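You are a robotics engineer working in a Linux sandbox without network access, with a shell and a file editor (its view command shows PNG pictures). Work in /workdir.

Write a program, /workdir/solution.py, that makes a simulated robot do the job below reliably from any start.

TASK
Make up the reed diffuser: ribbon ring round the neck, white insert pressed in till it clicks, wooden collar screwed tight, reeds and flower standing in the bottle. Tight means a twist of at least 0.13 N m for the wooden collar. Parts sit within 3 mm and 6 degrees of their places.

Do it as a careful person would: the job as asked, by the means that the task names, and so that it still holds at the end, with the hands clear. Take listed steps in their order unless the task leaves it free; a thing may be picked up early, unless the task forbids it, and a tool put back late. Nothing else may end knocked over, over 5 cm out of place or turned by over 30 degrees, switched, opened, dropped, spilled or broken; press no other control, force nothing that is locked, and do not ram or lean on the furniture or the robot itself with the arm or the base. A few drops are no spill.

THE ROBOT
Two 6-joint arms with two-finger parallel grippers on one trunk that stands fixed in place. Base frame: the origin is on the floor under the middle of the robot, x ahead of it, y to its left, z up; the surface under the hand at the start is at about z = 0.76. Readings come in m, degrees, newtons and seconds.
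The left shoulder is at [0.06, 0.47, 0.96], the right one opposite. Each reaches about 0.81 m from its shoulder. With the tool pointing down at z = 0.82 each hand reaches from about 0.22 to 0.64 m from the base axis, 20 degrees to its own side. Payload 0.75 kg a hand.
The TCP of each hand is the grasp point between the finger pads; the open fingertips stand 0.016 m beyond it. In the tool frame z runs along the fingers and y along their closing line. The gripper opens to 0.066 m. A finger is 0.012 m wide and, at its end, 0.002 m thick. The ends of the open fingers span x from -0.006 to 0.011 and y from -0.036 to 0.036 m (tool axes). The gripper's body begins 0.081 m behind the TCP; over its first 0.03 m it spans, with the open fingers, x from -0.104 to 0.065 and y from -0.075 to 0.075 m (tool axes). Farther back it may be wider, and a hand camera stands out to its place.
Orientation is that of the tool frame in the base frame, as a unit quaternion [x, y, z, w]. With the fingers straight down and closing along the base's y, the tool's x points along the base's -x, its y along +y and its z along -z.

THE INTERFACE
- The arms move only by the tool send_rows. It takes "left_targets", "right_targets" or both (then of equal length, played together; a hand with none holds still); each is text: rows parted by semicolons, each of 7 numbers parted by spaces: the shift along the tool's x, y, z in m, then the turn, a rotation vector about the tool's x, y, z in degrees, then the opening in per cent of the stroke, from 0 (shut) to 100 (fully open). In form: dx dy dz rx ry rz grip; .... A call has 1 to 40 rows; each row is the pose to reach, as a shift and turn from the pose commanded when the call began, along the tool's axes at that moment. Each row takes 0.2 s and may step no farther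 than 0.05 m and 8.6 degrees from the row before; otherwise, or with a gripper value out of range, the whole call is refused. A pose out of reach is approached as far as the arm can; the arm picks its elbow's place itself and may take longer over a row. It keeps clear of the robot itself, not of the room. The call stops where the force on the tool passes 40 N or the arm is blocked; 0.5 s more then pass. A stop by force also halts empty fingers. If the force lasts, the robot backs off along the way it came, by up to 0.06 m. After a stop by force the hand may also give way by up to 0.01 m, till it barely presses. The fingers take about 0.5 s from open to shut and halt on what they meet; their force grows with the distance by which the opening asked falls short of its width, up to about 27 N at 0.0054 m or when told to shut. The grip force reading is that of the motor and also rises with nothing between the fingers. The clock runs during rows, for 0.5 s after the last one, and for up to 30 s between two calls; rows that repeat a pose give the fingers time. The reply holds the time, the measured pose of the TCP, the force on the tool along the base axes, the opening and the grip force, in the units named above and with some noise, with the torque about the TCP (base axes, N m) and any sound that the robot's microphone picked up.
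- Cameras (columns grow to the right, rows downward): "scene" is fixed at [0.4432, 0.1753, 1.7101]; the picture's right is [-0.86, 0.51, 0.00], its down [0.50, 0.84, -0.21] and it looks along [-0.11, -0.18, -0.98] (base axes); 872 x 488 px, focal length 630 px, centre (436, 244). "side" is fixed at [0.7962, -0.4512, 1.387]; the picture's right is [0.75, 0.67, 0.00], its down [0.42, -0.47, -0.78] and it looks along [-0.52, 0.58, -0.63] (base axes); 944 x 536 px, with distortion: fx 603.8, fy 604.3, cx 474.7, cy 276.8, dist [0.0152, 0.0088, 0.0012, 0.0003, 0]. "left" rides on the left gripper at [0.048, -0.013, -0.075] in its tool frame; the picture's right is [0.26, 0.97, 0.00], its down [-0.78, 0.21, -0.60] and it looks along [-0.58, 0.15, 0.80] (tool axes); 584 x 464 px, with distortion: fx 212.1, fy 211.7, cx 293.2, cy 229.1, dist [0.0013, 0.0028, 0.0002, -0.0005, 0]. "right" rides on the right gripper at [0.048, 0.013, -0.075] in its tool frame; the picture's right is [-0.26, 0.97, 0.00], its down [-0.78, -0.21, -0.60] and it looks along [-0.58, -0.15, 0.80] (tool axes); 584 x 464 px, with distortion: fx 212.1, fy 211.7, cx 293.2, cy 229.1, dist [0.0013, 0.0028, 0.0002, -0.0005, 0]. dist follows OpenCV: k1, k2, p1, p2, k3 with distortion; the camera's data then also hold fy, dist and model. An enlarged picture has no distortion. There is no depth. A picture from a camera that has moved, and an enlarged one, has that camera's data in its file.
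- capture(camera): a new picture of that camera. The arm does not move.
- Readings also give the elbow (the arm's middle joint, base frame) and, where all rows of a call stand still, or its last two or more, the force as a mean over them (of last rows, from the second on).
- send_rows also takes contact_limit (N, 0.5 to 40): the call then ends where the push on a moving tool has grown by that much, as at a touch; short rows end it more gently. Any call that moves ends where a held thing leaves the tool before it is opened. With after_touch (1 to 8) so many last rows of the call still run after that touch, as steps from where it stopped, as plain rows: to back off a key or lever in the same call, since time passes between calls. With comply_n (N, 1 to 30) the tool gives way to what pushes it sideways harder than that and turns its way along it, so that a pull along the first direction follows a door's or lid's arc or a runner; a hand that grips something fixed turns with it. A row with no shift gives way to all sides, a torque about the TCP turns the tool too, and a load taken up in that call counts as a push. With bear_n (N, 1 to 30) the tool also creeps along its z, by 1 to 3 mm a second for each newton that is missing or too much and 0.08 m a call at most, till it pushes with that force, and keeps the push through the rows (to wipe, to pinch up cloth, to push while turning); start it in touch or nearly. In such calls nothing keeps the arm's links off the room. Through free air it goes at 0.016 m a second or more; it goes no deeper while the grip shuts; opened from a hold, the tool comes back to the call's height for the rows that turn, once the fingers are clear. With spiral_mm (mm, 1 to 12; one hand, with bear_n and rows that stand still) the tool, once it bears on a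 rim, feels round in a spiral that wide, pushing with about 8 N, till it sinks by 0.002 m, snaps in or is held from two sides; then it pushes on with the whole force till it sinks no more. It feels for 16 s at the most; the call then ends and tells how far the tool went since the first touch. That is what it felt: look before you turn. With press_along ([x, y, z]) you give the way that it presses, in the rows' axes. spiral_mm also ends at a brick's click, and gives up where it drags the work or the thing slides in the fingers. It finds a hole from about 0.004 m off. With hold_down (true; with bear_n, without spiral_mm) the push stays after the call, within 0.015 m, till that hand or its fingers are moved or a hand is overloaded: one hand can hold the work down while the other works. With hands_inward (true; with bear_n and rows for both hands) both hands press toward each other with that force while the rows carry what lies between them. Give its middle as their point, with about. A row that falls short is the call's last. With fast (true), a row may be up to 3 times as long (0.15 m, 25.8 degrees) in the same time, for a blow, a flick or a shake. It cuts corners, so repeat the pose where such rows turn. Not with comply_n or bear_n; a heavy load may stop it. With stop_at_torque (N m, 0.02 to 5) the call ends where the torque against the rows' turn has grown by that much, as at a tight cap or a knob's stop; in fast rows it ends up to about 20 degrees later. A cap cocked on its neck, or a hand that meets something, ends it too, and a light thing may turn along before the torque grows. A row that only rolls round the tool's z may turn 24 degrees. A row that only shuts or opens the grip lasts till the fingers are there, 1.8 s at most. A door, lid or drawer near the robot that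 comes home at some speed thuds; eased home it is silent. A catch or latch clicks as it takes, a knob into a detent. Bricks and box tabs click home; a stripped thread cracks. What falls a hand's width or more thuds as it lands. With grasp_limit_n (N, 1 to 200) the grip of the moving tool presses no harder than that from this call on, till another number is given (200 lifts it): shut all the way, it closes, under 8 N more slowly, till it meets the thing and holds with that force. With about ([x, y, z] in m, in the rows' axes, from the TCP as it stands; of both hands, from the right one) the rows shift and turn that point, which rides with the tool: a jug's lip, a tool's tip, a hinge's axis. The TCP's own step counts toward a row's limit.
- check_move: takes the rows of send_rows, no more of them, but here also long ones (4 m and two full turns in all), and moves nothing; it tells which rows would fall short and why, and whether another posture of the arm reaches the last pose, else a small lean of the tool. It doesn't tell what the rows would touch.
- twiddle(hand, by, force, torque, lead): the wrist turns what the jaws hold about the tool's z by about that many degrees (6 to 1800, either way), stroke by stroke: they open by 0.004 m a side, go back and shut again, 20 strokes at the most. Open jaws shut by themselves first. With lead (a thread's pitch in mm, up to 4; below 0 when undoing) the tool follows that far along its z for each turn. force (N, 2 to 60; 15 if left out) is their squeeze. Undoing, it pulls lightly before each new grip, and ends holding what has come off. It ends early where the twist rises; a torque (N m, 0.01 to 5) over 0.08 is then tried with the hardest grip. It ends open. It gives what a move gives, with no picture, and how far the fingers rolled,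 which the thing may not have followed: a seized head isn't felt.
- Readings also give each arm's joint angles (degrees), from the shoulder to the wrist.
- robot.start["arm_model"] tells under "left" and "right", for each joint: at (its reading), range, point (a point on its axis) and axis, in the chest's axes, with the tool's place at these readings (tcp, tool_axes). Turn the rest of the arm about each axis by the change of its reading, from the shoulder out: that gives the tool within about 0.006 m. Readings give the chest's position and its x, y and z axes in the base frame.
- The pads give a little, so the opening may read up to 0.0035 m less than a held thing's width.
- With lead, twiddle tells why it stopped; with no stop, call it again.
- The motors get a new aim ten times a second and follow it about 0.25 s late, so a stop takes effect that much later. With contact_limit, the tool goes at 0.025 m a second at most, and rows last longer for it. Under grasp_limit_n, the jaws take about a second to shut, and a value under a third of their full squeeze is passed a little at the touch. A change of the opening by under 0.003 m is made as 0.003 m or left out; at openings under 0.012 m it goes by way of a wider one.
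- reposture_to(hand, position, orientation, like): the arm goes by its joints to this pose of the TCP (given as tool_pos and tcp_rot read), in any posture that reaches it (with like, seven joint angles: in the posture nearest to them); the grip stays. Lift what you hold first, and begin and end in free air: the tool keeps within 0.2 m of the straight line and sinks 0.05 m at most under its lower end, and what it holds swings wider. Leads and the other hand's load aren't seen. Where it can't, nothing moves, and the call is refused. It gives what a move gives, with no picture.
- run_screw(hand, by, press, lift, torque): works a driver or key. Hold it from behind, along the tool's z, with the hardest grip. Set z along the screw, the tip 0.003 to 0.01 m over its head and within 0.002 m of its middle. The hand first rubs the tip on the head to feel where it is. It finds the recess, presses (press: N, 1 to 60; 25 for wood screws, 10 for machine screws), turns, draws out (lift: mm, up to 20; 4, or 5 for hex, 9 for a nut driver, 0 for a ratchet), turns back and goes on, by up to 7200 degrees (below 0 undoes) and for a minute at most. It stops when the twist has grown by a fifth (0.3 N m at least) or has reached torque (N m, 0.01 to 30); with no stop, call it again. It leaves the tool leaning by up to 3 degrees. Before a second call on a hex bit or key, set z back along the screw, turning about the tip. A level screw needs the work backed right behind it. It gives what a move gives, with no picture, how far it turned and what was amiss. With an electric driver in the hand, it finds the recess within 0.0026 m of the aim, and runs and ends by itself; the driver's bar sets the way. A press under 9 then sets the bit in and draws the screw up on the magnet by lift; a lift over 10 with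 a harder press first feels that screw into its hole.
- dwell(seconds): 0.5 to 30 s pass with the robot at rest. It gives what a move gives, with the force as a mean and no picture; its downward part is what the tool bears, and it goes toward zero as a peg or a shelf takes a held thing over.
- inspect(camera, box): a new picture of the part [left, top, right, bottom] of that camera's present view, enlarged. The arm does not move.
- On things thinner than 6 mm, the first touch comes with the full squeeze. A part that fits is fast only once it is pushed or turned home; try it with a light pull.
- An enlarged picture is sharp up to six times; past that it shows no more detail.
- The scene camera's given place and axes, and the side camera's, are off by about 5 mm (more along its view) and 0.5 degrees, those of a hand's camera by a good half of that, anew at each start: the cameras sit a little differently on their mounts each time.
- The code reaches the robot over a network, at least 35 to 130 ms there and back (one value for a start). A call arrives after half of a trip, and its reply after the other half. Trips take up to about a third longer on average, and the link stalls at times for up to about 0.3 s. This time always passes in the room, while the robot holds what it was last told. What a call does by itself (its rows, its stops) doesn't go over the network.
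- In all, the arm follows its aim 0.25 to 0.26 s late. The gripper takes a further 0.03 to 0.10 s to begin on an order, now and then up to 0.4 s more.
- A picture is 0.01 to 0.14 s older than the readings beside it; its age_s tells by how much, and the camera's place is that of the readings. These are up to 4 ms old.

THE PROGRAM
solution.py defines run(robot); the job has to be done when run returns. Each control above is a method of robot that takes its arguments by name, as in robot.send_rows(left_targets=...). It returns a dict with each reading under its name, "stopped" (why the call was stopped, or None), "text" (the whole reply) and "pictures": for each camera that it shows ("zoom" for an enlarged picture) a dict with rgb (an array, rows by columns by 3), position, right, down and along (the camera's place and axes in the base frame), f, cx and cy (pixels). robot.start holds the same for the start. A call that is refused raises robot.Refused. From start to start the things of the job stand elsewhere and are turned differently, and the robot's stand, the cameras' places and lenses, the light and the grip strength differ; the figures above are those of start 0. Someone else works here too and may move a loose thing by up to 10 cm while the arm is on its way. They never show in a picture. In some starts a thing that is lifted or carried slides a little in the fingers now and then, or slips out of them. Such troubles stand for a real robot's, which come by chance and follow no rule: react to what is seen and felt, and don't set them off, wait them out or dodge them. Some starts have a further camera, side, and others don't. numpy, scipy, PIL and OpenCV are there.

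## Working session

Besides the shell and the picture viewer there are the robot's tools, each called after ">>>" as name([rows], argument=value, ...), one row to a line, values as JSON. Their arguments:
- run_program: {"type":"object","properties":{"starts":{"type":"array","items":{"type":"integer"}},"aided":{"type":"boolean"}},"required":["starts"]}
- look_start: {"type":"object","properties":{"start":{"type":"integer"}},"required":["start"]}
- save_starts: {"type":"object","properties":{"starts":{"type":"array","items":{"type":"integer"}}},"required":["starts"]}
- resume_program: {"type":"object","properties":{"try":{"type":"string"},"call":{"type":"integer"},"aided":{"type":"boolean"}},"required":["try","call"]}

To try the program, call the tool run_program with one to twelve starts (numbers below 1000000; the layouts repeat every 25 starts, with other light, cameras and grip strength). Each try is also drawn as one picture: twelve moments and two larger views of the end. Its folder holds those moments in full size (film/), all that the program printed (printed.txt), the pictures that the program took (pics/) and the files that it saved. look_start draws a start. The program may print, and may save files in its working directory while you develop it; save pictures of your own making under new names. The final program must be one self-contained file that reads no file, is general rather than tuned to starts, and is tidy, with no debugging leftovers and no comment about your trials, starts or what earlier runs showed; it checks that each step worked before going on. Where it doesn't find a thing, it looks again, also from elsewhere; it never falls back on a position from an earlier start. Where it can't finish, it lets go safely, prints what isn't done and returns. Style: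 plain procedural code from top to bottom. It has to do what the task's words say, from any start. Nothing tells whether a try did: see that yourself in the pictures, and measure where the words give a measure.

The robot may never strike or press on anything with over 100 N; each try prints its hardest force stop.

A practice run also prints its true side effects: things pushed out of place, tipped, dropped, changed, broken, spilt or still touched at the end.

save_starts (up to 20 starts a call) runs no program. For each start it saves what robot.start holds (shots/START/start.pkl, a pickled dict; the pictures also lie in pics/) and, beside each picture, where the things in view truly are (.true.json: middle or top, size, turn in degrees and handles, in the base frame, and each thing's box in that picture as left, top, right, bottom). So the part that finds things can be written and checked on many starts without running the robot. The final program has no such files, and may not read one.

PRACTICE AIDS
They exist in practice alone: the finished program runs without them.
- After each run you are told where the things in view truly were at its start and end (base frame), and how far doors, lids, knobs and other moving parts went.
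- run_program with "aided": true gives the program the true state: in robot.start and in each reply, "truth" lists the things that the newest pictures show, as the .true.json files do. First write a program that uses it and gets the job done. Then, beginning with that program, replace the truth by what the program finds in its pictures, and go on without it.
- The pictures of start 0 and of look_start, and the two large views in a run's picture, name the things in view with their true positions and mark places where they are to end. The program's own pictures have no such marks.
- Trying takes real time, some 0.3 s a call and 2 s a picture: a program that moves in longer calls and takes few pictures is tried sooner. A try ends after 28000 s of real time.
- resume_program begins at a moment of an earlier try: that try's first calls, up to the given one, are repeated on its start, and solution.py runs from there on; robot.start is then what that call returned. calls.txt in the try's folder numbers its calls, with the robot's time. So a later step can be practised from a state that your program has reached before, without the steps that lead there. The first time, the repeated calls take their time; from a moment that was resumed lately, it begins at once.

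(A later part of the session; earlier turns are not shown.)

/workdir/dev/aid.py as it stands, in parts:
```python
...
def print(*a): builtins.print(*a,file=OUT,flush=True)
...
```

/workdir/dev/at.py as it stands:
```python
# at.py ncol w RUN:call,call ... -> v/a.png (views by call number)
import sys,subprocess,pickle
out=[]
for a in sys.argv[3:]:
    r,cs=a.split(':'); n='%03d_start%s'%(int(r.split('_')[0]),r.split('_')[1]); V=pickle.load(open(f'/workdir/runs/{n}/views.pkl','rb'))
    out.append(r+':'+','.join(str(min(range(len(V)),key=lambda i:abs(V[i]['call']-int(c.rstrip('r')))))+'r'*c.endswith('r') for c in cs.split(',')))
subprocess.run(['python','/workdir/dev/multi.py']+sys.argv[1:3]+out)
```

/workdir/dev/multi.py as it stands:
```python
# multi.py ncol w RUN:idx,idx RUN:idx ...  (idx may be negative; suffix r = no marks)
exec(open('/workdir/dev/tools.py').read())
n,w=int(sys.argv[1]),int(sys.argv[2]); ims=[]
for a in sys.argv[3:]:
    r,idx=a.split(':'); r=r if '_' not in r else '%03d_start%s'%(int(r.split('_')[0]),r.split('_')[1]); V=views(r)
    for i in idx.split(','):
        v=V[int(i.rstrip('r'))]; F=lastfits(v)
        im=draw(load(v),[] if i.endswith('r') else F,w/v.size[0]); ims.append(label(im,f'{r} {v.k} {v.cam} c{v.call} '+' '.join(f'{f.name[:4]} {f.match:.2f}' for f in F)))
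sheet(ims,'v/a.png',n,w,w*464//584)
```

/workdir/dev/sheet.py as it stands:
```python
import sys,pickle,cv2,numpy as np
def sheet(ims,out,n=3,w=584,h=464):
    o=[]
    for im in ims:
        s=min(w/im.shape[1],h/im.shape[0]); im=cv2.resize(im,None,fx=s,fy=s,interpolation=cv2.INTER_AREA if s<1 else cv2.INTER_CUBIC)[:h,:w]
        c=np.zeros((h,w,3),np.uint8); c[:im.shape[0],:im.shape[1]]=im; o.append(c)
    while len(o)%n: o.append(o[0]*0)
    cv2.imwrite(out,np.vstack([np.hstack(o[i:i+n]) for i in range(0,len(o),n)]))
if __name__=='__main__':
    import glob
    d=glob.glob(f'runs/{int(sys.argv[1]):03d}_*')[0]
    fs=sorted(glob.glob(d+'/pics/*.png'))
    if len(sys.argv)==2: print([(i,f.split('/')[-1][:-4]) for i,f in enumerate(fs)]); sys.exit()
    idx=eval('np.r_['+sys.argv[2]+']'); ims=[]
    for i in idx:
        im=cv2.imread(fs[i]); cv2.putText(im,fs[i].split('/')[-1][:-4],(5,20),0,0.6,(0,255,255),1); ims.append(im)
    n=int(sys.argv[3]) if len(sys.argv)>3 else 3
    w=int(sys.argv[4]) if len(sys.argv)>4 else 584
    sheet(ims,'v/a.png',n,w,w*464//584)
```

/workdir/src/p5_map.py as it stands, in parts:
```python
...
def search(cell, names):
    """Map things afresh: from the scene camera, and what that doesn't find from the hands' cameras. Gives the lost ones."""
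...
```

View /workdir/v/a.png

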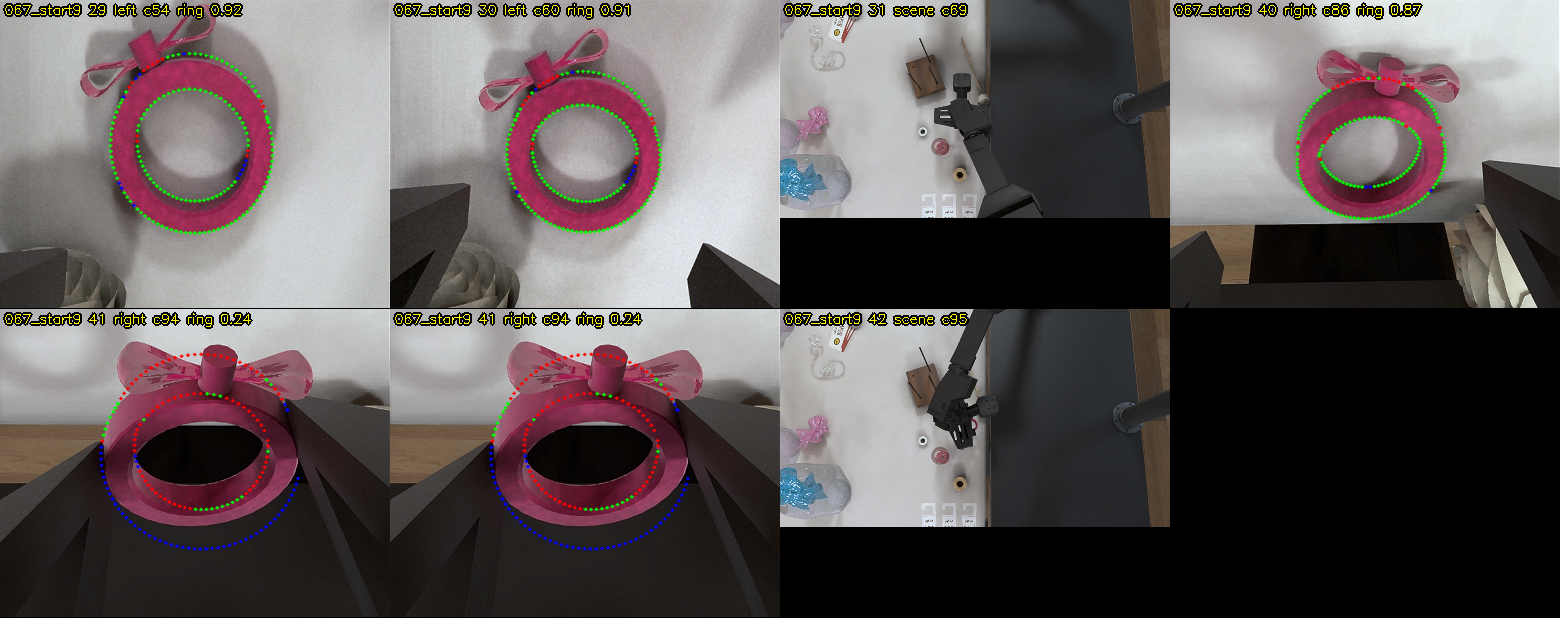

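```bash
cd /workdir; grep -E "survey ring|TRUE ring" runs/067_start9/out.txt | head -4; echo; grep -h "at grasp" runs/06[3-7]_start*/out.txt | sed -E 's/.*at grasp//' | tr -d '[]' | awk '{printf "%.1f,%.1f,%.1f  ", $1,$2,$3}'; echo; echo; grep -E " c(1[6-9][0-9]|20[0-2]) " runs/067_start14/out.txt | cut -c8-200 | grep -v -E "creep|TRUE (ring|collar|flower|reeds)|survey|travel|line_up" | head -40
```

```text
   9.4 c9    survey ring [0.253 0.024 0.76 ] 
  91.7 c46    survey ring [0.2504 0.0288 0.76  ] 
 128.2 c69    TRUE ring [0.227  0.0084 0.7595] yaw 82.0 tilt 0
 137.3 c76    survey ring [0.2277 0.0093 0.76  ] 

0.0,0.8,-0.4  -0.3,-0.5,0.9  1.2,0.2,0.4  -2.4,1.5,-0.8  -1.8,-1.4,-0.4  -1.3,2.8,-2.7  -1.6,0.4,-0.3  0.6,0.4,-0.3  -1.8,-0.0,-0.1  -0.4,-1.1,-1.0  0.1,-1.1,1.1  -1.2,-0.3,0.4  0.3,1.1,0.8  -0.7,-0.1,1.1  0.7,-0.0,-1.1  -1.5,-0.4,0.2  -1.9,1.1,-2.0  -0.8,0.5,0.6  -0.6,1.4,-0.2  -0.2,-0.3,-0.3  -0.6,-0.3,-1.8  0.4,-2.4,0.7  1.0,0.4,0.2  -0.7,-1.0,-1.0  -2.6,2.4,0.9  0.4,-0.1,0.4  -2.3,-0.2,-0.3  -1.1,-2.0,-1.6  -0.8,-1.6,0.0  -1.2,-0.4,0.6  -0.3,0.2,0.4  1.1,-0.5,0.7  -0.4,1.2,0.5  -0.1,-0.1,-0.4  -1.9,0.4,-0.7  -1.0,-1.2,-0.4  0.9,0.5,0.6  -0.5,0.3,0.1  -2.4,1.1,-1.4  0.8,0.3,0.1  -0.7,-1.2,-0.0  -0.3,-0.0,0.3  -1.5,-0.2,0.7  2.3,-0.1,1.0  -1.3,1.0,-2.9  -1.5,-0.2,0.0  -1.7,0.0,0.1  -0.3,-0.2,0.7  0.8,0.4,-0.1  -4.4,-1.1,-2.1  0.2,-1.2,-0.1  -1.5,-0.1,0.3  -0.7,-1.0,1.2  -1.0,-1.1,0.4  

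c162    aimed [ 5.5 -0.   1. ] 16.3 (16, 0.889) (0, 0.819)
c166    dip [ 5.5  0.3 -3.3] 16.3 (17, 0.885) (0, 0.819)
c169    swept [15.6 -1.1 -2.4] 16.4 (17, 0.885) (3, 0.82)
c170    follows [0.38 0.63] 5.4 5.2
c179    turned [14.5  0.9 -8.9] 2.7 (2, 0.876) (2, 0.82)
c182    back [13.   0.9 -9.2] 2.6 (2, 0.876) (1, 0.819)
c183    swung insert 0.76 [-3.6  1.   0.5] [17.7 -4. ]
c183    CMP insert [ 5.1  3.2 -1.6] 18.5 2
c185    swung insert 0.83 [ 0.1 -0.8  0.9] [-1.5  5.5]
c185    CMP insert [ 7.4  2.3 -2. ] 5.7 4
c187    seen bottle [ 1.9 -3.9] 0.54
c188    bottle 0.48
c188    CMP bottle [ 8.6 -5.3 -1. ] 0.2 0
c188 TROUBLE the bottle isn't where it was
c189    TRUE insert [ 0.418  -0.016   0.9265] yaw 118.0 tilt 15
c189    TRUE bottle [ 0.417 -0.016  0.76 ] yaw 165.0 tilt 0
c189 MARK t1
c197    swung insert 0.85 [-3.1 -0.2 -0.4] [-6.7  1.5]
c197    CMP insert [ 0.4  1.8 -0. ] 6.9 7
c199    seen bottle [0.6 0.2] 0.73
c200    bottle 0.76
c200    CMP bottle [ 7.4  2.  -1.6] 0.6 0
c201    swung insert 0.75 [ 0.2 -0.4 -0.4] [ 9.9 12.6]
c201    CMP insert [ 5.5  3.7 -0.7] 16.2 15
c201 TROUBLE the insert has slipped in the fingers
c202    TRUE insert [ 0.42   -0.017   0.9255] yaw 112.0 tilt 15
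c202    TRUE bottle [ 0.417 -0.016  0.76 ] yaw 165.0 tilt 0
c202 MARK t2
```

```bash
cd /workdir; grep -E " c(2[1-9][0-9]|[34][0-9][0-9]|50[0-9]|51[0-9]) " runs/067_start14/out.txt | cut -c8-200 | grep -v -E "creep|TRUE (ring|collar|flower|reeds)|survey|travel|line_up|CMP bottle|MARK|seen|  bottle " | head -100; python dev/at.py 4 390 67_14:160,183,183r,185,187,188,201,201r
```

```text
c220    borne 0.22 -1.0 1.4
c224 take insert left [ 51.  26. 111. -10.  35.  41.] 10 1.87
c238    at grasp [-0.0558 -0.0768 -0.4499]
c239    opening 0.0248
c241    swung insert 0.85 [ 3.1  0.6 -1.9] [-6.4  6. ]
c241    CMP insert [ 6.1  2.1 -2.8] 8.8 7
c245    swung insert 0.8 [-0.   0.1  0.1] [-14.6  -6.3]
c245    CMP insert [ 7.8  2.2 -2.4] 16.2 16
c252    swung insert 0.81 [-0.1  0.   0.1] [-13.7  -7.6]
c252    CMP insert [ 7.7  2.5 -1.8] 15.9 16
c260    aimed [5.5 0.2 3.7] 16.1 (16, 0.891) (0, 0.819)
c270    dip [ 5.9 -0.7 -2.8] 16.2 (19, 0.885) (1, 0.819)
c273    swept [15.5 -0.2 -1.6] 16.3 (22, 0.886) (4, 0.821)
c274    follows [0.31 0.44] 7.4 6.0
c283    turned [17.8  1.4 -5.1] 2.6 (25, 0.882) (1, 0.819)
c294    back [ 5.3  1.  -5.4] 2.2 (26, 0.882) (4, 0.821)
c295    swung insert 0.86 [-4.4  4.7  4.9] [ 14.8 -19.4]
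c295    CMP insert [5.6 3.1 0.2] 25.2 26
c297    swung insert 0.88 [-4.5  4.7  3.7] [ 10.8 -16.2]
c297    CMP insert [ 6.4  2.9 -1.4] 19.9 22
c305 TROUBLE the hand can't hold the insert over the bottle
c306    TRUE insert [0.473  0.077  0.7595] yaw 38.0 tilt 0
c306    TRUE bottle [ 0.411 -0.014  0.76 ] yaw 161.0 tilt 0
c316 take insert left [ 42.  49.  67.   4.  55. -23.] 10 1.92
c329    at grasp [-1.8908  0.3816 -0.7184]
c330    opening 0.0241
c332    swung insert 0.78 [ 2.1 -1.  -1.5] [-4.4  4.1]
c332    CMP insert [ 6.6  2.2 -2.1] 6.0 4
c335 TROUBLE the bottle isn't where it was
c336    TRUE insert [ 0.407  -0.019   0.9245] yaw 42.0 tilt 16
c336    TRUE bottle [ 0.411 -0.014  0.76 ] yaw 161.0 tilt 0
c344    swung insert 0.78 [-2.5 -0.4  1.3] [-9.6  0.1]
c344    CMP insert [1.1 2.  0.4] 9.7 10
c348    swung insert 0.82 [ 0.6 -0.4 -0.3] [ 7.7 14.3]
c348    CMP insert [ 5.4  3.1 -0.8] 16.5 16
c355    swung insert 0.8 [ 0.  -0.1 -0.1] [ 9.2 13.9]
c355    CMP insert [ 6.   2.7 -1.1] 16.9 16
c362    aimed [5.5 0.1 1.8] 16.4 (15, 0.888) (0, 0.819)
c381    dip [ 6.1 -0.1 -1. ] 16.0 (15, 0.885) (0, 0.819)
c383    swung insert 0.79 [ 1.2 -1.6 -0.9] [ 4.9 15.7]
c383    CMP insert [ 6.7  1.4 -2.6] 16.7 16
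c387    swung insert 0.8 [ 0.1 -0.2 -0.2] [ 8.6 13.2]
c387    CMP insert [ 7.1  2.2 -2.2] 16.0 16
c395    swung insert 0.81 [-1.1  1.4  2. ] [12.8 12.6]
c395    CMP insert [ 5.6  3.5 -0.4] 18.3 17
c404    aimed [6.  0.3 1.2] 16.3 (15, 0.887) (0, 0.819)
c423    dip [ 6.7 -0.2 -1.9] 16.4 (15, 0.884) (0, 0.819)
c426    swept [16.   0.3 -4.6] 16.4 (15, 0.882) (3, 0.82)
c427    follows [0.39 0.57] 6.8 5.8
c436    turned [13.7 -0.3 -6. ] 2.4 (1, 0.878) (1, 0.82)
c438    back [12.6 -0.2 -6.3] 2.4 (1, 0.877) (1, 0.819)
c439    swung insert 0.82 [-0.1 -0.1  0.2] [1.7 2. ]
c439    CMP insert [ 5.4  3.9 -0.1] 2.7 1
c444    on neck insert 0.86 [ 0.1 -0.4  0.6] [-1.9  1.9]
c444    TRUE insert [ 0.411  -0.015   0.8685] yaw 57.0 tilt 0
c444 STEP pressing the insert in
c450    on neck insert 0.96 [-4.1 -2.4  1.5] [-1.2 -2. ]
c456    on neck insert 0.97 [-0.2 -0.7  1.6] [-0.9 -1.7]
c470    pressed False [-4.9 -6.4 11. ] [-1.5 -2.2 -6.5] [-0.   2.7  0.2  0.1  0.8 -0.3]
c472 TROUBLE the insert hasn't clicked
c473    TRUE insert [ 0.411  -0.015   0.8685] yaw 56.0 tilt 0
c473    TRUE bottle [ 0.411 -0.015  0.76 ] yaw 161.0 tilt 0
c485    on neck insert 0.92 [-1.   0.6  2.1] [ 1.3 -1.3]
c492    on neck insert 0.81 [-2.2  0.2  1.8] [ 1.3 -1.7]
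c510    TEXT right heard: snap
c510    pressed True [-1.8 -3.9 16.7] [-0.5 -0.8 -4. ] [ 0.1  3.3 -0.1 -0.1  0.5  0.3]
c512 STEP keeping room round the bottle
c512 place 1.04
c512 STEP the collar
c512 take collar right [41. 61. 41. -1. 80. 40.] 0 1.58
c516 TROUBLE the collar isn't where it was
c517    TRUE insert [ 0.411  -0.015   0.8675] yaw 56.0 tilt 0
c517    TRUE bottle [ 0.411 -0.015  0.76 ] yaw 161.0 tilt 0
```

View /workdir/v/a.png

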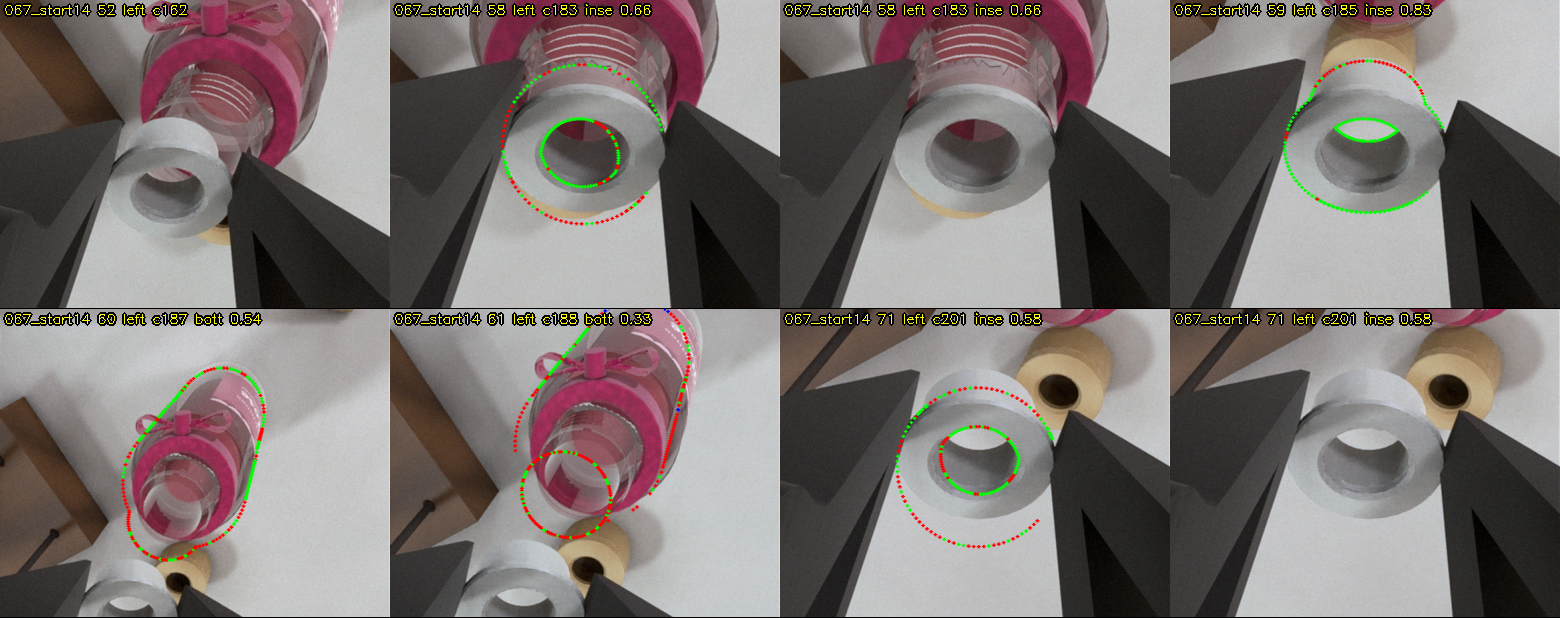

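```bash
cd /workdir; grep -E " c(12[7-9]|1[3-9][0-9]|63[5-9]|64[0-2]|73[6-9]|74[0-3]) " runs/067_start16/out.txt | cut -c8-200 | grep -v -E "creep|TRUE (ring|collar|flower|reeds)|travel|line_up|CMP|MARK|feel" | head -60; echo; grep -h -A2 -E "  back " runs/06[4-7]_start*/out.txt | grep -E "swung|CMP" | cut -c13-100 | paste - - | sed -E 's/ +/ /g'; python dev/at.py 4 390 67_16:142,143,158,159,640,741 67_14:515,516
```

```text
c127    on neck ring 0.71 [ 0.3  0.3 -1.8] [ 0.4 -0.2]
c127 STEP the insert
c129 TROUBLE no hand can bring the insert to the bottle
c130    TRUE insert [ 0.474  -0.073   0.7595] yaw 73.0 tilt 0
c130    TRUE bottle [0.35  0.119 0.76 ] yaw 0.0 tilt 0
c134    survey bottle [0.3454 0.1196 0.76  ] 
c135    survey insert [ 0.4684 -0.0713  0.76  ] 
c136    survey collar [0.4946 0.1265 0.76  ] 
c137    survey block [ 0.3801 -0.0236  0.76  ] [1, 2, 3]
c138    survey flower [0.4895 0.019  0.7621] 
c139 take insert right [31. 57. 60. 43. 68. 68.] 40 1.06
c143 TROUBLE the insert isn't where it was
c144    TRUE insert [ 0.474  -0.073   0.7595] yaw 73.0 tilt 0
c144    TRUE bottle [0.35  0.119 0.76 ] yaw 0.0 tilt 0
c150    survey bottle [0.3453 0.1196 0.76  ] 
c151    survey insert [ 0.4684 -0.0713  0.76  ] 
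c152    survey collar [0.4946 0.1265 0.76  ] 
c153    survey block [ 0.3801 -0.0236  0.76  ] [1, 2, 3]
c154    survey flower [0.4895 0.019  0.7621] 
c155 take insert right [31. 57. 60. 43. 68. 68.] 40 1.06
c159 TROUBLE the insert isn't where it was
c160    TRUE insert [ 0.474  -0.073   0.7595] yaw 73.0 tilt 0
c160    TRUE bottle [0.35  0.119 0.76 ] yaw 0.0 tilt 0
c166    survey bottle [0.3452 0.1196 0.76  ] 
c167    survey insert [ 0.4684 -0.0713  0.76  ] 
c168    survey collar [0.4946 0.1265 0.76  ] 
c169    survey block [ 0.3801 -0.0236  0.76  ] [1, 2, 3]
c170    survey flower [0.4895 0.019  0.7621] 
c171 take insert right [31. 57. 60. 43. 68. 68.] 40 1.06
c174    seen insert [ 0.4 -0.6] 0.95
c180    seen insert [ 0.2 -0.2] 0.96
c190    at grasp [ 2.3277 -0.124   0.989 ]
c191    opening 0.024
c193    swung insert 0.98 [-1.1 -0.9  0.4] [-2.7 -2.9]
c635    free bottle [0.349, 0.121, 0.819] 0 [([3.0, -1.0, 47.0], 9), ([-2.0, 3.0, 46.0], 11), ([81.0, -7.0, -47.0], 85)]
c636 take 2 left [ 71.  52.  55. -67.  88. -74.] 70 1.86 0.178
c640    block 0.74 78
c640 TROUBLE the reed isn't where it was
c641    TRUE insert [0.349  0.121  0.8675] yaw -61.0 tilt 0
c641    TRUE bottle [0.349 0.121 0.76 ] yaw 1.0 tilt 0
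c737    vantages 91 [1.03 0.84] 0.71 [[0.13, -0.16, 0.11], [-0.03, -0.27, 0.1]]
c739    watch 0.9 [1.8 3.1 1.9] 0.78
c741 TROUBLE the bottle isn't where it was
c742    TRUE insert [0.349  0.121  0.8675] yaw -61.0 tilt 0
c742    TRUE bottle [0.349 0.121 0.76 ] yaw 1.0 tilt 0

 swung insert 0.82 [-1. 0.9 2.2] [ 1.5 -1.5]	 CMP insert [-2.7 -0.7 1.5] 2.1 4
 swung insert 0.9 [-4.9 4. 4.8] [ 17.1 -18.7]	 CMP insert [-1.8 -1.5 2.1] 26.2 25
 swung insert 0.91 [-0.7 0.4 1.6] [0.8 0. ]	 CMP insert [-1.6 -1.1 0.8] 0.8 4
 swung insert 0.85 [-0.9 -0.7 1.1] [1.1 0.6]	 CMP insert [ 5.1 1. -0. ] 1.3 3
 swung insert 0.76 [-3.6 1. 0.5] [17.7 -4. ]	 CMP insert [ 5.1 3.2 -1.6] 18.5 2
 swung insert 0.86 [-4.4 4.7 4.9] [ 14.8 -19.4]	 CMP insert [5.6 3.1 0.2] 25.2 26
 swung insert 0.82 [-0.1 -0.1 0.2] [1.7 2. ]	 CMP insert [ 5.4 3.9 -0.1] 2.7 1
 swung insert 0.69 [-0.9 4.2 -0.1] [ -1.6 -19.5]	 CMP insert [-2. 5.3 0.2] 20.0 3
 swung insert 0.93 [-0.3 0.5 1. ] [ 0. -4.5]	 CMP insert [-6.1 2.7 -0.1] 4.5 4
 swung insert 0.85 [-0.9 -0.8 1.6] [-0.3 1.4]	 CMP insert [7.4 0.2 0.7] 1.5 4
 swung insert 0.97 [-0.8 0.6 1.5] [-3.3 -2.9]	 CMP insert [0.2 2.1 0.8] 4.4 3
```

View /workdir/v/a.png

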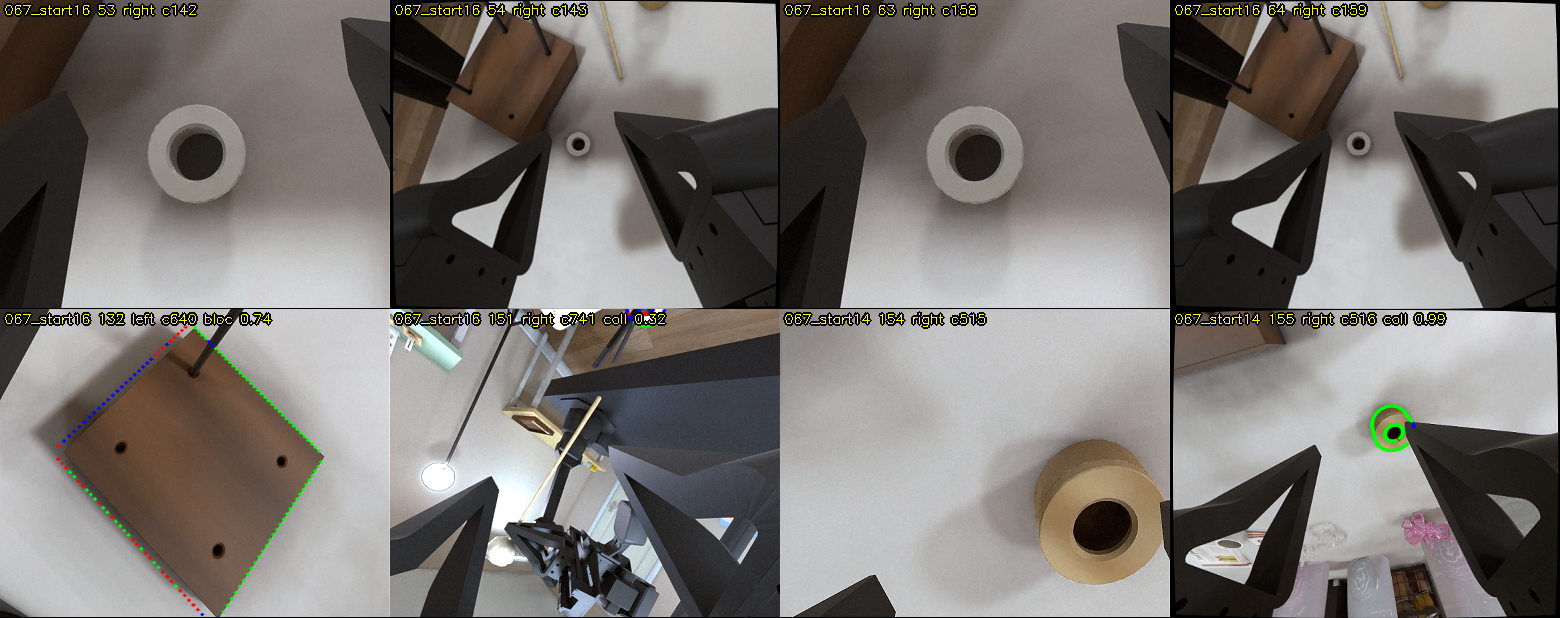

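```bash
cd /workdir; cat > dev/t15.py <<'E'
import glob,re,collections
import numpy as np
for name in ('insert','ring','collar'):
    rows=[]
    for f in sorted(glob.glob('runs/05[7-9]_start*/out.txt')+glob.glob('runs/06*_start*/out.txt')):
        L=open(f).read().split('\n')
        for i,l in enumerate(L[:-1]):
            m=re.search(r'swung '+name+r' ([\d.]+) ',l)
            if m:
                c=re.search(r'CMP '+name+r' \[.*\] ([\d.]+) (\d+)',L[i+1])
                if c: rows.append((float(m.group(1)),abs(float(c.group(1))-float(c.group(2))),f.split('/')[1]))
    a=np.array([r[:2] for r in rows])
    print(name,len(a))
    for lo,hi in ((0,.4),(.4,.5),(.5,.6),(.6,.65),(.65,.7),(.7,.75),(.75,.8),(.8,.85),(.85,1.1)):
        s=(a[:,0]>=lo)&(a[:,0]<hi)
        print('  ',lo,hi,s.sum(),'wrong',(a[s,1]>6).sum())
E
python dev/t15.py; cat dev/tools.py | head -40; sed -n 1,200p dev/dbg.py | grep -n -E "^def |_NEW" ; cat dev/x32.py
```

```text
insert 161
   0 0.4 0 wrong 0
   0.4 0.5 0 wrong 0
   0.5 0.6 0 wrong 0
   0.6 0.65 0 wrong 0
   0.65 0.7 1 wrong 1
   0.7 0.75 0 wrong 0
   0.75 0.8 11 wrong 1
   0.8 0.85 72 wrong 0
   0.85 1.1 77 wrong 0
ring 0
import pickle, json, glob, sys, os
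sys.path.insert(0,'/workdir/dev')
from sheet import sheet
for f in sorted(glob.glob('/workdir/src/p*.py')): exec(compile(open(f).read(),f,'exec'))
np.set_printoptions(precision=4,suppress=True,linewidth=200)
NAMES={'ring':'ribbon ring','insert':'neck insert','collar':'wooden collar','bottle':'diffuser bottle','block':'reed block','flower':'wood flower'}
def rawview(p,white=None): return make_view(p,np.array(p['position']),np.c_[p['right'],p['down'],p['along']],white)
def loadpic(f):
    f=f.replace('.png','')
    p={k:(np.array(v) if isinstance(v,list) else v) for k,v in json.load(open(f+'.json')).items()}; p['rgb']=cv2.imread(f+'.png')[:,:,::-1]; return p
def start_truth(s):
    T={}
    for f in glob.glob(f'/workdir/shots/{s%25}/pics/*.true.json'):
        for t in json.load(open(f))['things']:
            for k,n in NAMES.items():
                if t['name']==n: T[k]=t
    return T
def draw(view,fits,scale=1,crop=False):
    im=np.clip(view.image[:,:,::-1]*190,0,255).astype('u1')
    if crop:
        P=np.vstack([f.debug[0] for f in fits if hasattr(f,'debug')] or [view.size[None]/2]); P=np.clip(P,0,view.size-1)
        c=(P.min(0)+P.max(0))/2; r=max(np.ptp(P,axis=0).max()*0.6,15); scale=crop/2/r; o=c-r
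    else: o=np.zeros(2)
    im=cv2.warpAffine(im,np.array([[scale,0,-o[0]*scale],[0,scale,-o[1]*scale]]),(crop,crop) if crop else tuple((view.size*scale).astype(int)),flags=cv2.INTER_CUBIC)
    for f in fits:
        if not hasattr(f,'debug'): continue
        for a,b,g,u in zip(*f.debug[:4]):
            cv2.circle(im,tuple(np.round(np.clip((a-o)*scale,-1e4,1e4)*16).astype(int)),18,(0,255,0) if g else (0,0,255) if u else (255,0,0),-1,cv2.LINE_AA,4)
    return im
def label(im,t):
    cv2.putText(im,t,(4,14),0,0.45,(0,0,0),3); cv2.putText(im,t,(4,14),0,0.45,(0,255,255),1); return im
def rundir(n): return glob.glob(f'/workdir/runs/{int(n):03d}_*')[0] if '_' not in str(n) else f'/workdir/runs/{n}'
def views(n):
    out=[]
    for k,v in enumerate(pickle.load(open(rundir(n)+'/views.pkl','rb'))):
        v=Record(**v); v.png=v.image; v.k=k; v.fits=[Record(**f) for f in v.fits]; v.things={a:Record(**t) for a,t in v.things.items()}; v.image=None; out.append(v)
    return out
def load(v):
    if v.image is None: v.image=(cv2.imdecode(v.png,1)/v.white).astype('f4')
    return v
5:def dbg(*a): print('%6.1f c%d'%(_ST.t,_ST.calls),*a,file=_OUT,flush=True)
6:def _truth(r):
13:def dbg_wrap(robot):
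21:def dbg_reply(cell,arm,r):
25:def true_place(name):
31:def dbg_true(*names):
35:def dbg_look(cell,v):
40:def dbg_fit(cell,v,f):
42:def dbg_calibration(cell,res):
45:def dbg_state(cell):
47:def dbg_mark(cell,tag):
50:def dbg_end():
54:def dbg_compare(f):
57:def dbg_where(cell,arm,t,edge,low,mouth):
61:def dbg_trace(v,a,b,a2,b2,m):
63:def dbg_stick(cell,arm,t):
67:def dbg_trouble(cell):
72:_NEW=dict(lean=0*Z,variety=0.0,cloth=np.ones((400,640),"f4"))
def job(cell):
    for k,step in enumerate(STEPS):
        if k<getattr(cell,'stage',0): continue
        dbg('STEP',step[0]); cell.stage=k
        if not persist(cell,*step[1:]):
            print('FAILED',step[0]); break
        cell.stage=k+1; dbg_mark(cell,'s%d'%(k+1))
    let_go(cell)
    print('end',_ST.t,_ST.calls)Traceback (most recent call last):
  File "/workdir/dev/t15.py", line 15, in <module>
    s=(a[:,0]>=lo)&(a[:,0]<hi)
       ~^^^^^
IndexError: too many indices for array: array is 1-dimensional, but 2 were indexed
```

```bash
cd /workdir; for n in ring collar insert; do echo $n; grep -h "swung $n" runs/05[7-9]_start*/out.txt runs/06*_start*/out.txt | awk '{print $5}' | sort -n | head -14 | tr '\n' ' '; grep -h "swung $n" runs/05[7-9]_start*/out.txt runs/06*_start*/out.txt | wc -l; done; grep -h -E "head m" runs/067_start*/out.txt | cut -c13- | tr '\n' ';'; echo; grep -h "entered" runs/067_start*/out.txt | cut -c22- | tr '\n' ';'; echo; sed -n 1,80p dev/dbg.py | cut -c1-220
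```

```text
ring
0.4 0.57 0.59 0.62 0.64 0.65 0.66 0.66 0.68 0.68 0.69 0.69 0.7 0.7 103
collar
0.62 0.7 0.76 0.77 0.78 0.78 0.78 0.79 0.79 0.82 0.84 0.85 0.85 0.87 79
insert
0.69 0.75 0.75 0.76 0.76 0.78 0.78 0.79 0.79 0.79 0.79 0.79 0.8 0.8 161
   head match 0.59;    head match 0.59;   head match 0.64;   head match 0.58;   head match 0.68;   head match 0.69;   head moved [-21.2   1.  -10.7];   head match 0.45;   head match 0.58;
 0.9 [-1.1 -0.4 -4.6] -1.7;d -0.6 [-1.9 -2.1 -6.1] -5.2;d 0.7 [-0.8 -0.1 -4.8] -4.7;d -0.0 [-0.1  0.1 -5.5] -5.3;d -0.8 [-0.6 -1.1 -6.3] -6.2;d 0.7 [-1.1  0.9 -4.8] -4.7;d -0.3 [-0.8  0.2 -5.8] -5.8;d 1.0 [ 0.2  0.5 -4.5] -3.9;d -0.6 [-0.8  0.7 -6.1] -6.0; 0.2 [-0.9  0.3 -5.3] -5.1;d 0.7 [-0.3  0.6 -4.8] -4.6;d -1.8 [-0.7  0.1 -7.3] -7.1;d 0.8 [-0.3 -0.1 -4.7] -3.6;
import pickle as _pk, time as _time
np.set_printoptions(precision=4,suppress=True,linewidth=220)
_OUT=open('out.txt','w'); _VIEWS=[]; _ST=Record(t=0,truth={},calls=0,reeds=[],joints=False)
_N={'ribbon ring':'ring','neck insert':'insert','wooden collar':'collar','diffuser bottle':'bottle','reed block':'block','wood flower':'flower'}
def dbg(*a): print('%6.1f c%d'%(_ST.t,_ST.calls),*a,file=_OUT,flush=True)
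def _truth(r):
    if 'truth' in r:
        reeds=[]
        for t in r['truth']:
            if t['name']=='reed': reeds.append(t)
            if t['name'] in _N: _ST.truth[_N[t['name']]]=t
        if reeds: _ST.reeds=reeds
def dbg_wrap(robot):
    _truth(robot.start)
    def wrap(name):
        f=getattr(robot,name)
        def g(**k):
            r=f(**k); _ST.calls+=1; _truth(r); _ST.t=r.get('time_s',_ST.t); return r
        return g
    return Record(start=robot.start,Refused=robot.Refused,**{n:wrap(n) for n in('send_rows','capture','inspect','reposture_to','twiddle','dwell')})
def dbg_reply(cell,arm,r):
    extra=[l for l in r['text'].split('\n') if not l.startswith(('left_','right_','chest','right joints','left joints','truth','time_s'))]
    if _ST.joints: dbg('      J',arm.side[0],'aim',np.round(arm.aim,2),'lag',np.round(exact_joints(arm)-arm.aim,2),'p',np.round(tool_pose(arm)[0]*1000,1),'F',arm.force,'T',np.array(r[arm.side+'_wrist_torque']),'o',arm.op
    if extra: dbg('   TEXT',arm.side,' | '.join(extra)[:400])
def true_place(name):
    t=_ST.truth.get(name)
    if t is None: return None
    c=np.array(t['centre'],float)
    if name=='ring': c=c+turn(2,t['yaw'])@[0,0.003,0]
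    return c-Z*t['size'][2]/2
def dbg_true(*names):
    for n in names:
        if n=='reed': dbg('   TRUE reeds',[(t['centre'],t['tilt']) for t in _ST.reeds])
        elif n in _ST.truth: dbg('   TRUE',n,true_place(n) if n!='flower' else _ST.truth[n]['centre'],'yaw',_ST.truth[n]['yaw'],'tilt',_ST.truth[n]['tilt'])
def dbg_look(cell,v):
    v.index=len(_VIEWS); v.fits=[]
    a=v.arm
    _VIEWS.append(dict(t=_ST.t,call=_ST.calls,image=np.round(v.image*v.white).astype('u1'),white=v.white,eye=v.eye,axes=v.axes,focal=v.focal,centre=v.centre,size=v.size,screens=v.screens,
        cam=a.side if a else 'scene',tool=tool_pose(a) if a else None,opening=a.opening if a else None,fits=v.fits,truth=dict(_ST.truth),reeds=list(_ST.reeds),things={k:dict(name=t.name,place=t.place,axes=t.axes) for k,t
def dbg_fit(cell,v,f):
    v.fits.append({k:x for k,x in vars(f).items() if k in('name','place','axes','match','count','debug','good')})
def dbg_calibration(cell,res):
    e=[(t.place-true_place(k))[:2]*1000 for k,t in cell.things.items() if k in LANDMARKS and true_place(k) is not None]
    dbg('   calib n',len(res),'res',np.percentile(norm(res),[50,90,100]).round(1),'err',np.round(e,1).tolist())
def dbg_state(cell):
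    return dict(arms=[vars(a) for a in cell.arms],cell={k:v for k,v in vars(cell).items() if k not in('robot','arms','sightings')})
def dbg_mark(cell,tag):
    r=cell.robot; cell.robot=None
    _pk.dump(cell,open('cell_%s_%d.pkl'%(tag,_ST.calls),'wb')); cell.robot=r; dbg('MARK',tag)
def dbg_end():
    for v in _VIEWS:
        v['image']=cv2.imencode('.png',v['image'],[cv2.IMWRITE_PNG_COMPRESSION,1])[1]
    _pk.dump(_VIEWS,open('views.pkl','wb'))
def dbg_compare(f):
    t=_ST.truth.get(f.name)
    if t and f.name in('insert','bottle','collar'): dbg('   CMP',f.name,np.round((f.place+f.axes[:,2]*STACK[f.name][-1][2]/2-t['centre'])*1000,1),round(angle_between(f.axes[:,2],Z),1),t['tilt'])
def dbg_where(cell,arm,t,edge,low,mouth):
    d=point_now(arm,edge)-mouth
    if _ST.truth: look(cell,arm,mouth,0.035)
    dbg('  ',t,np.round(1000*np.array([d@low,d@np.cross(Z,low),d[2]]),1),round(angle_between(carried(arm).axes[:,2],Z),1),*[(_ST.truth[k]['tilt'],_ST.truth[k]['centre'][2]) for k in('insert','bottle') if k in _ST.truth])
def dbg_trace(v,a,b,a2,b2,m):
    if hasattr(v,'fits'): P=project(v,np.array([a,b,a2,b2])); v.fits.append(dict(name='stick%d'%len(v.fits),match=float(m),debug=(P,P,[0,0,1,1],[1,1,1,1])))
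def dbg_stick(cell,arm,t):
    if _ST.truth:
        look(cell,other_arm(cell,arm)); b=_ST.truth['bottle']
        dbg('  ',t,'bottle',b['centre'],b['tilt'],[(np.round((np.array(r['centre'])-b['centre'])*1000).tolist(),r['tilt']) for r in _ST.reeds+[_ST.truth['flower']] if norm(np.array(r['centre'])-b['centre'])<0.11])
def dbg_trouble(cell):
    if _ST.truth:
        look(cell); dbg_true('ring','insert','collar','bottle','flower','reed')
    _ST.troubles=getattr(_ST,'troubles',0)+1; dbg_mark(cell,'t%d'%_ST.troubles)
    if _ST.troubles>=12: raise SystemError('too many troubles')
_NEW=dict(lean=0*Z,variety=0.0,cloth=np.ones((400,640),"f4"))
```

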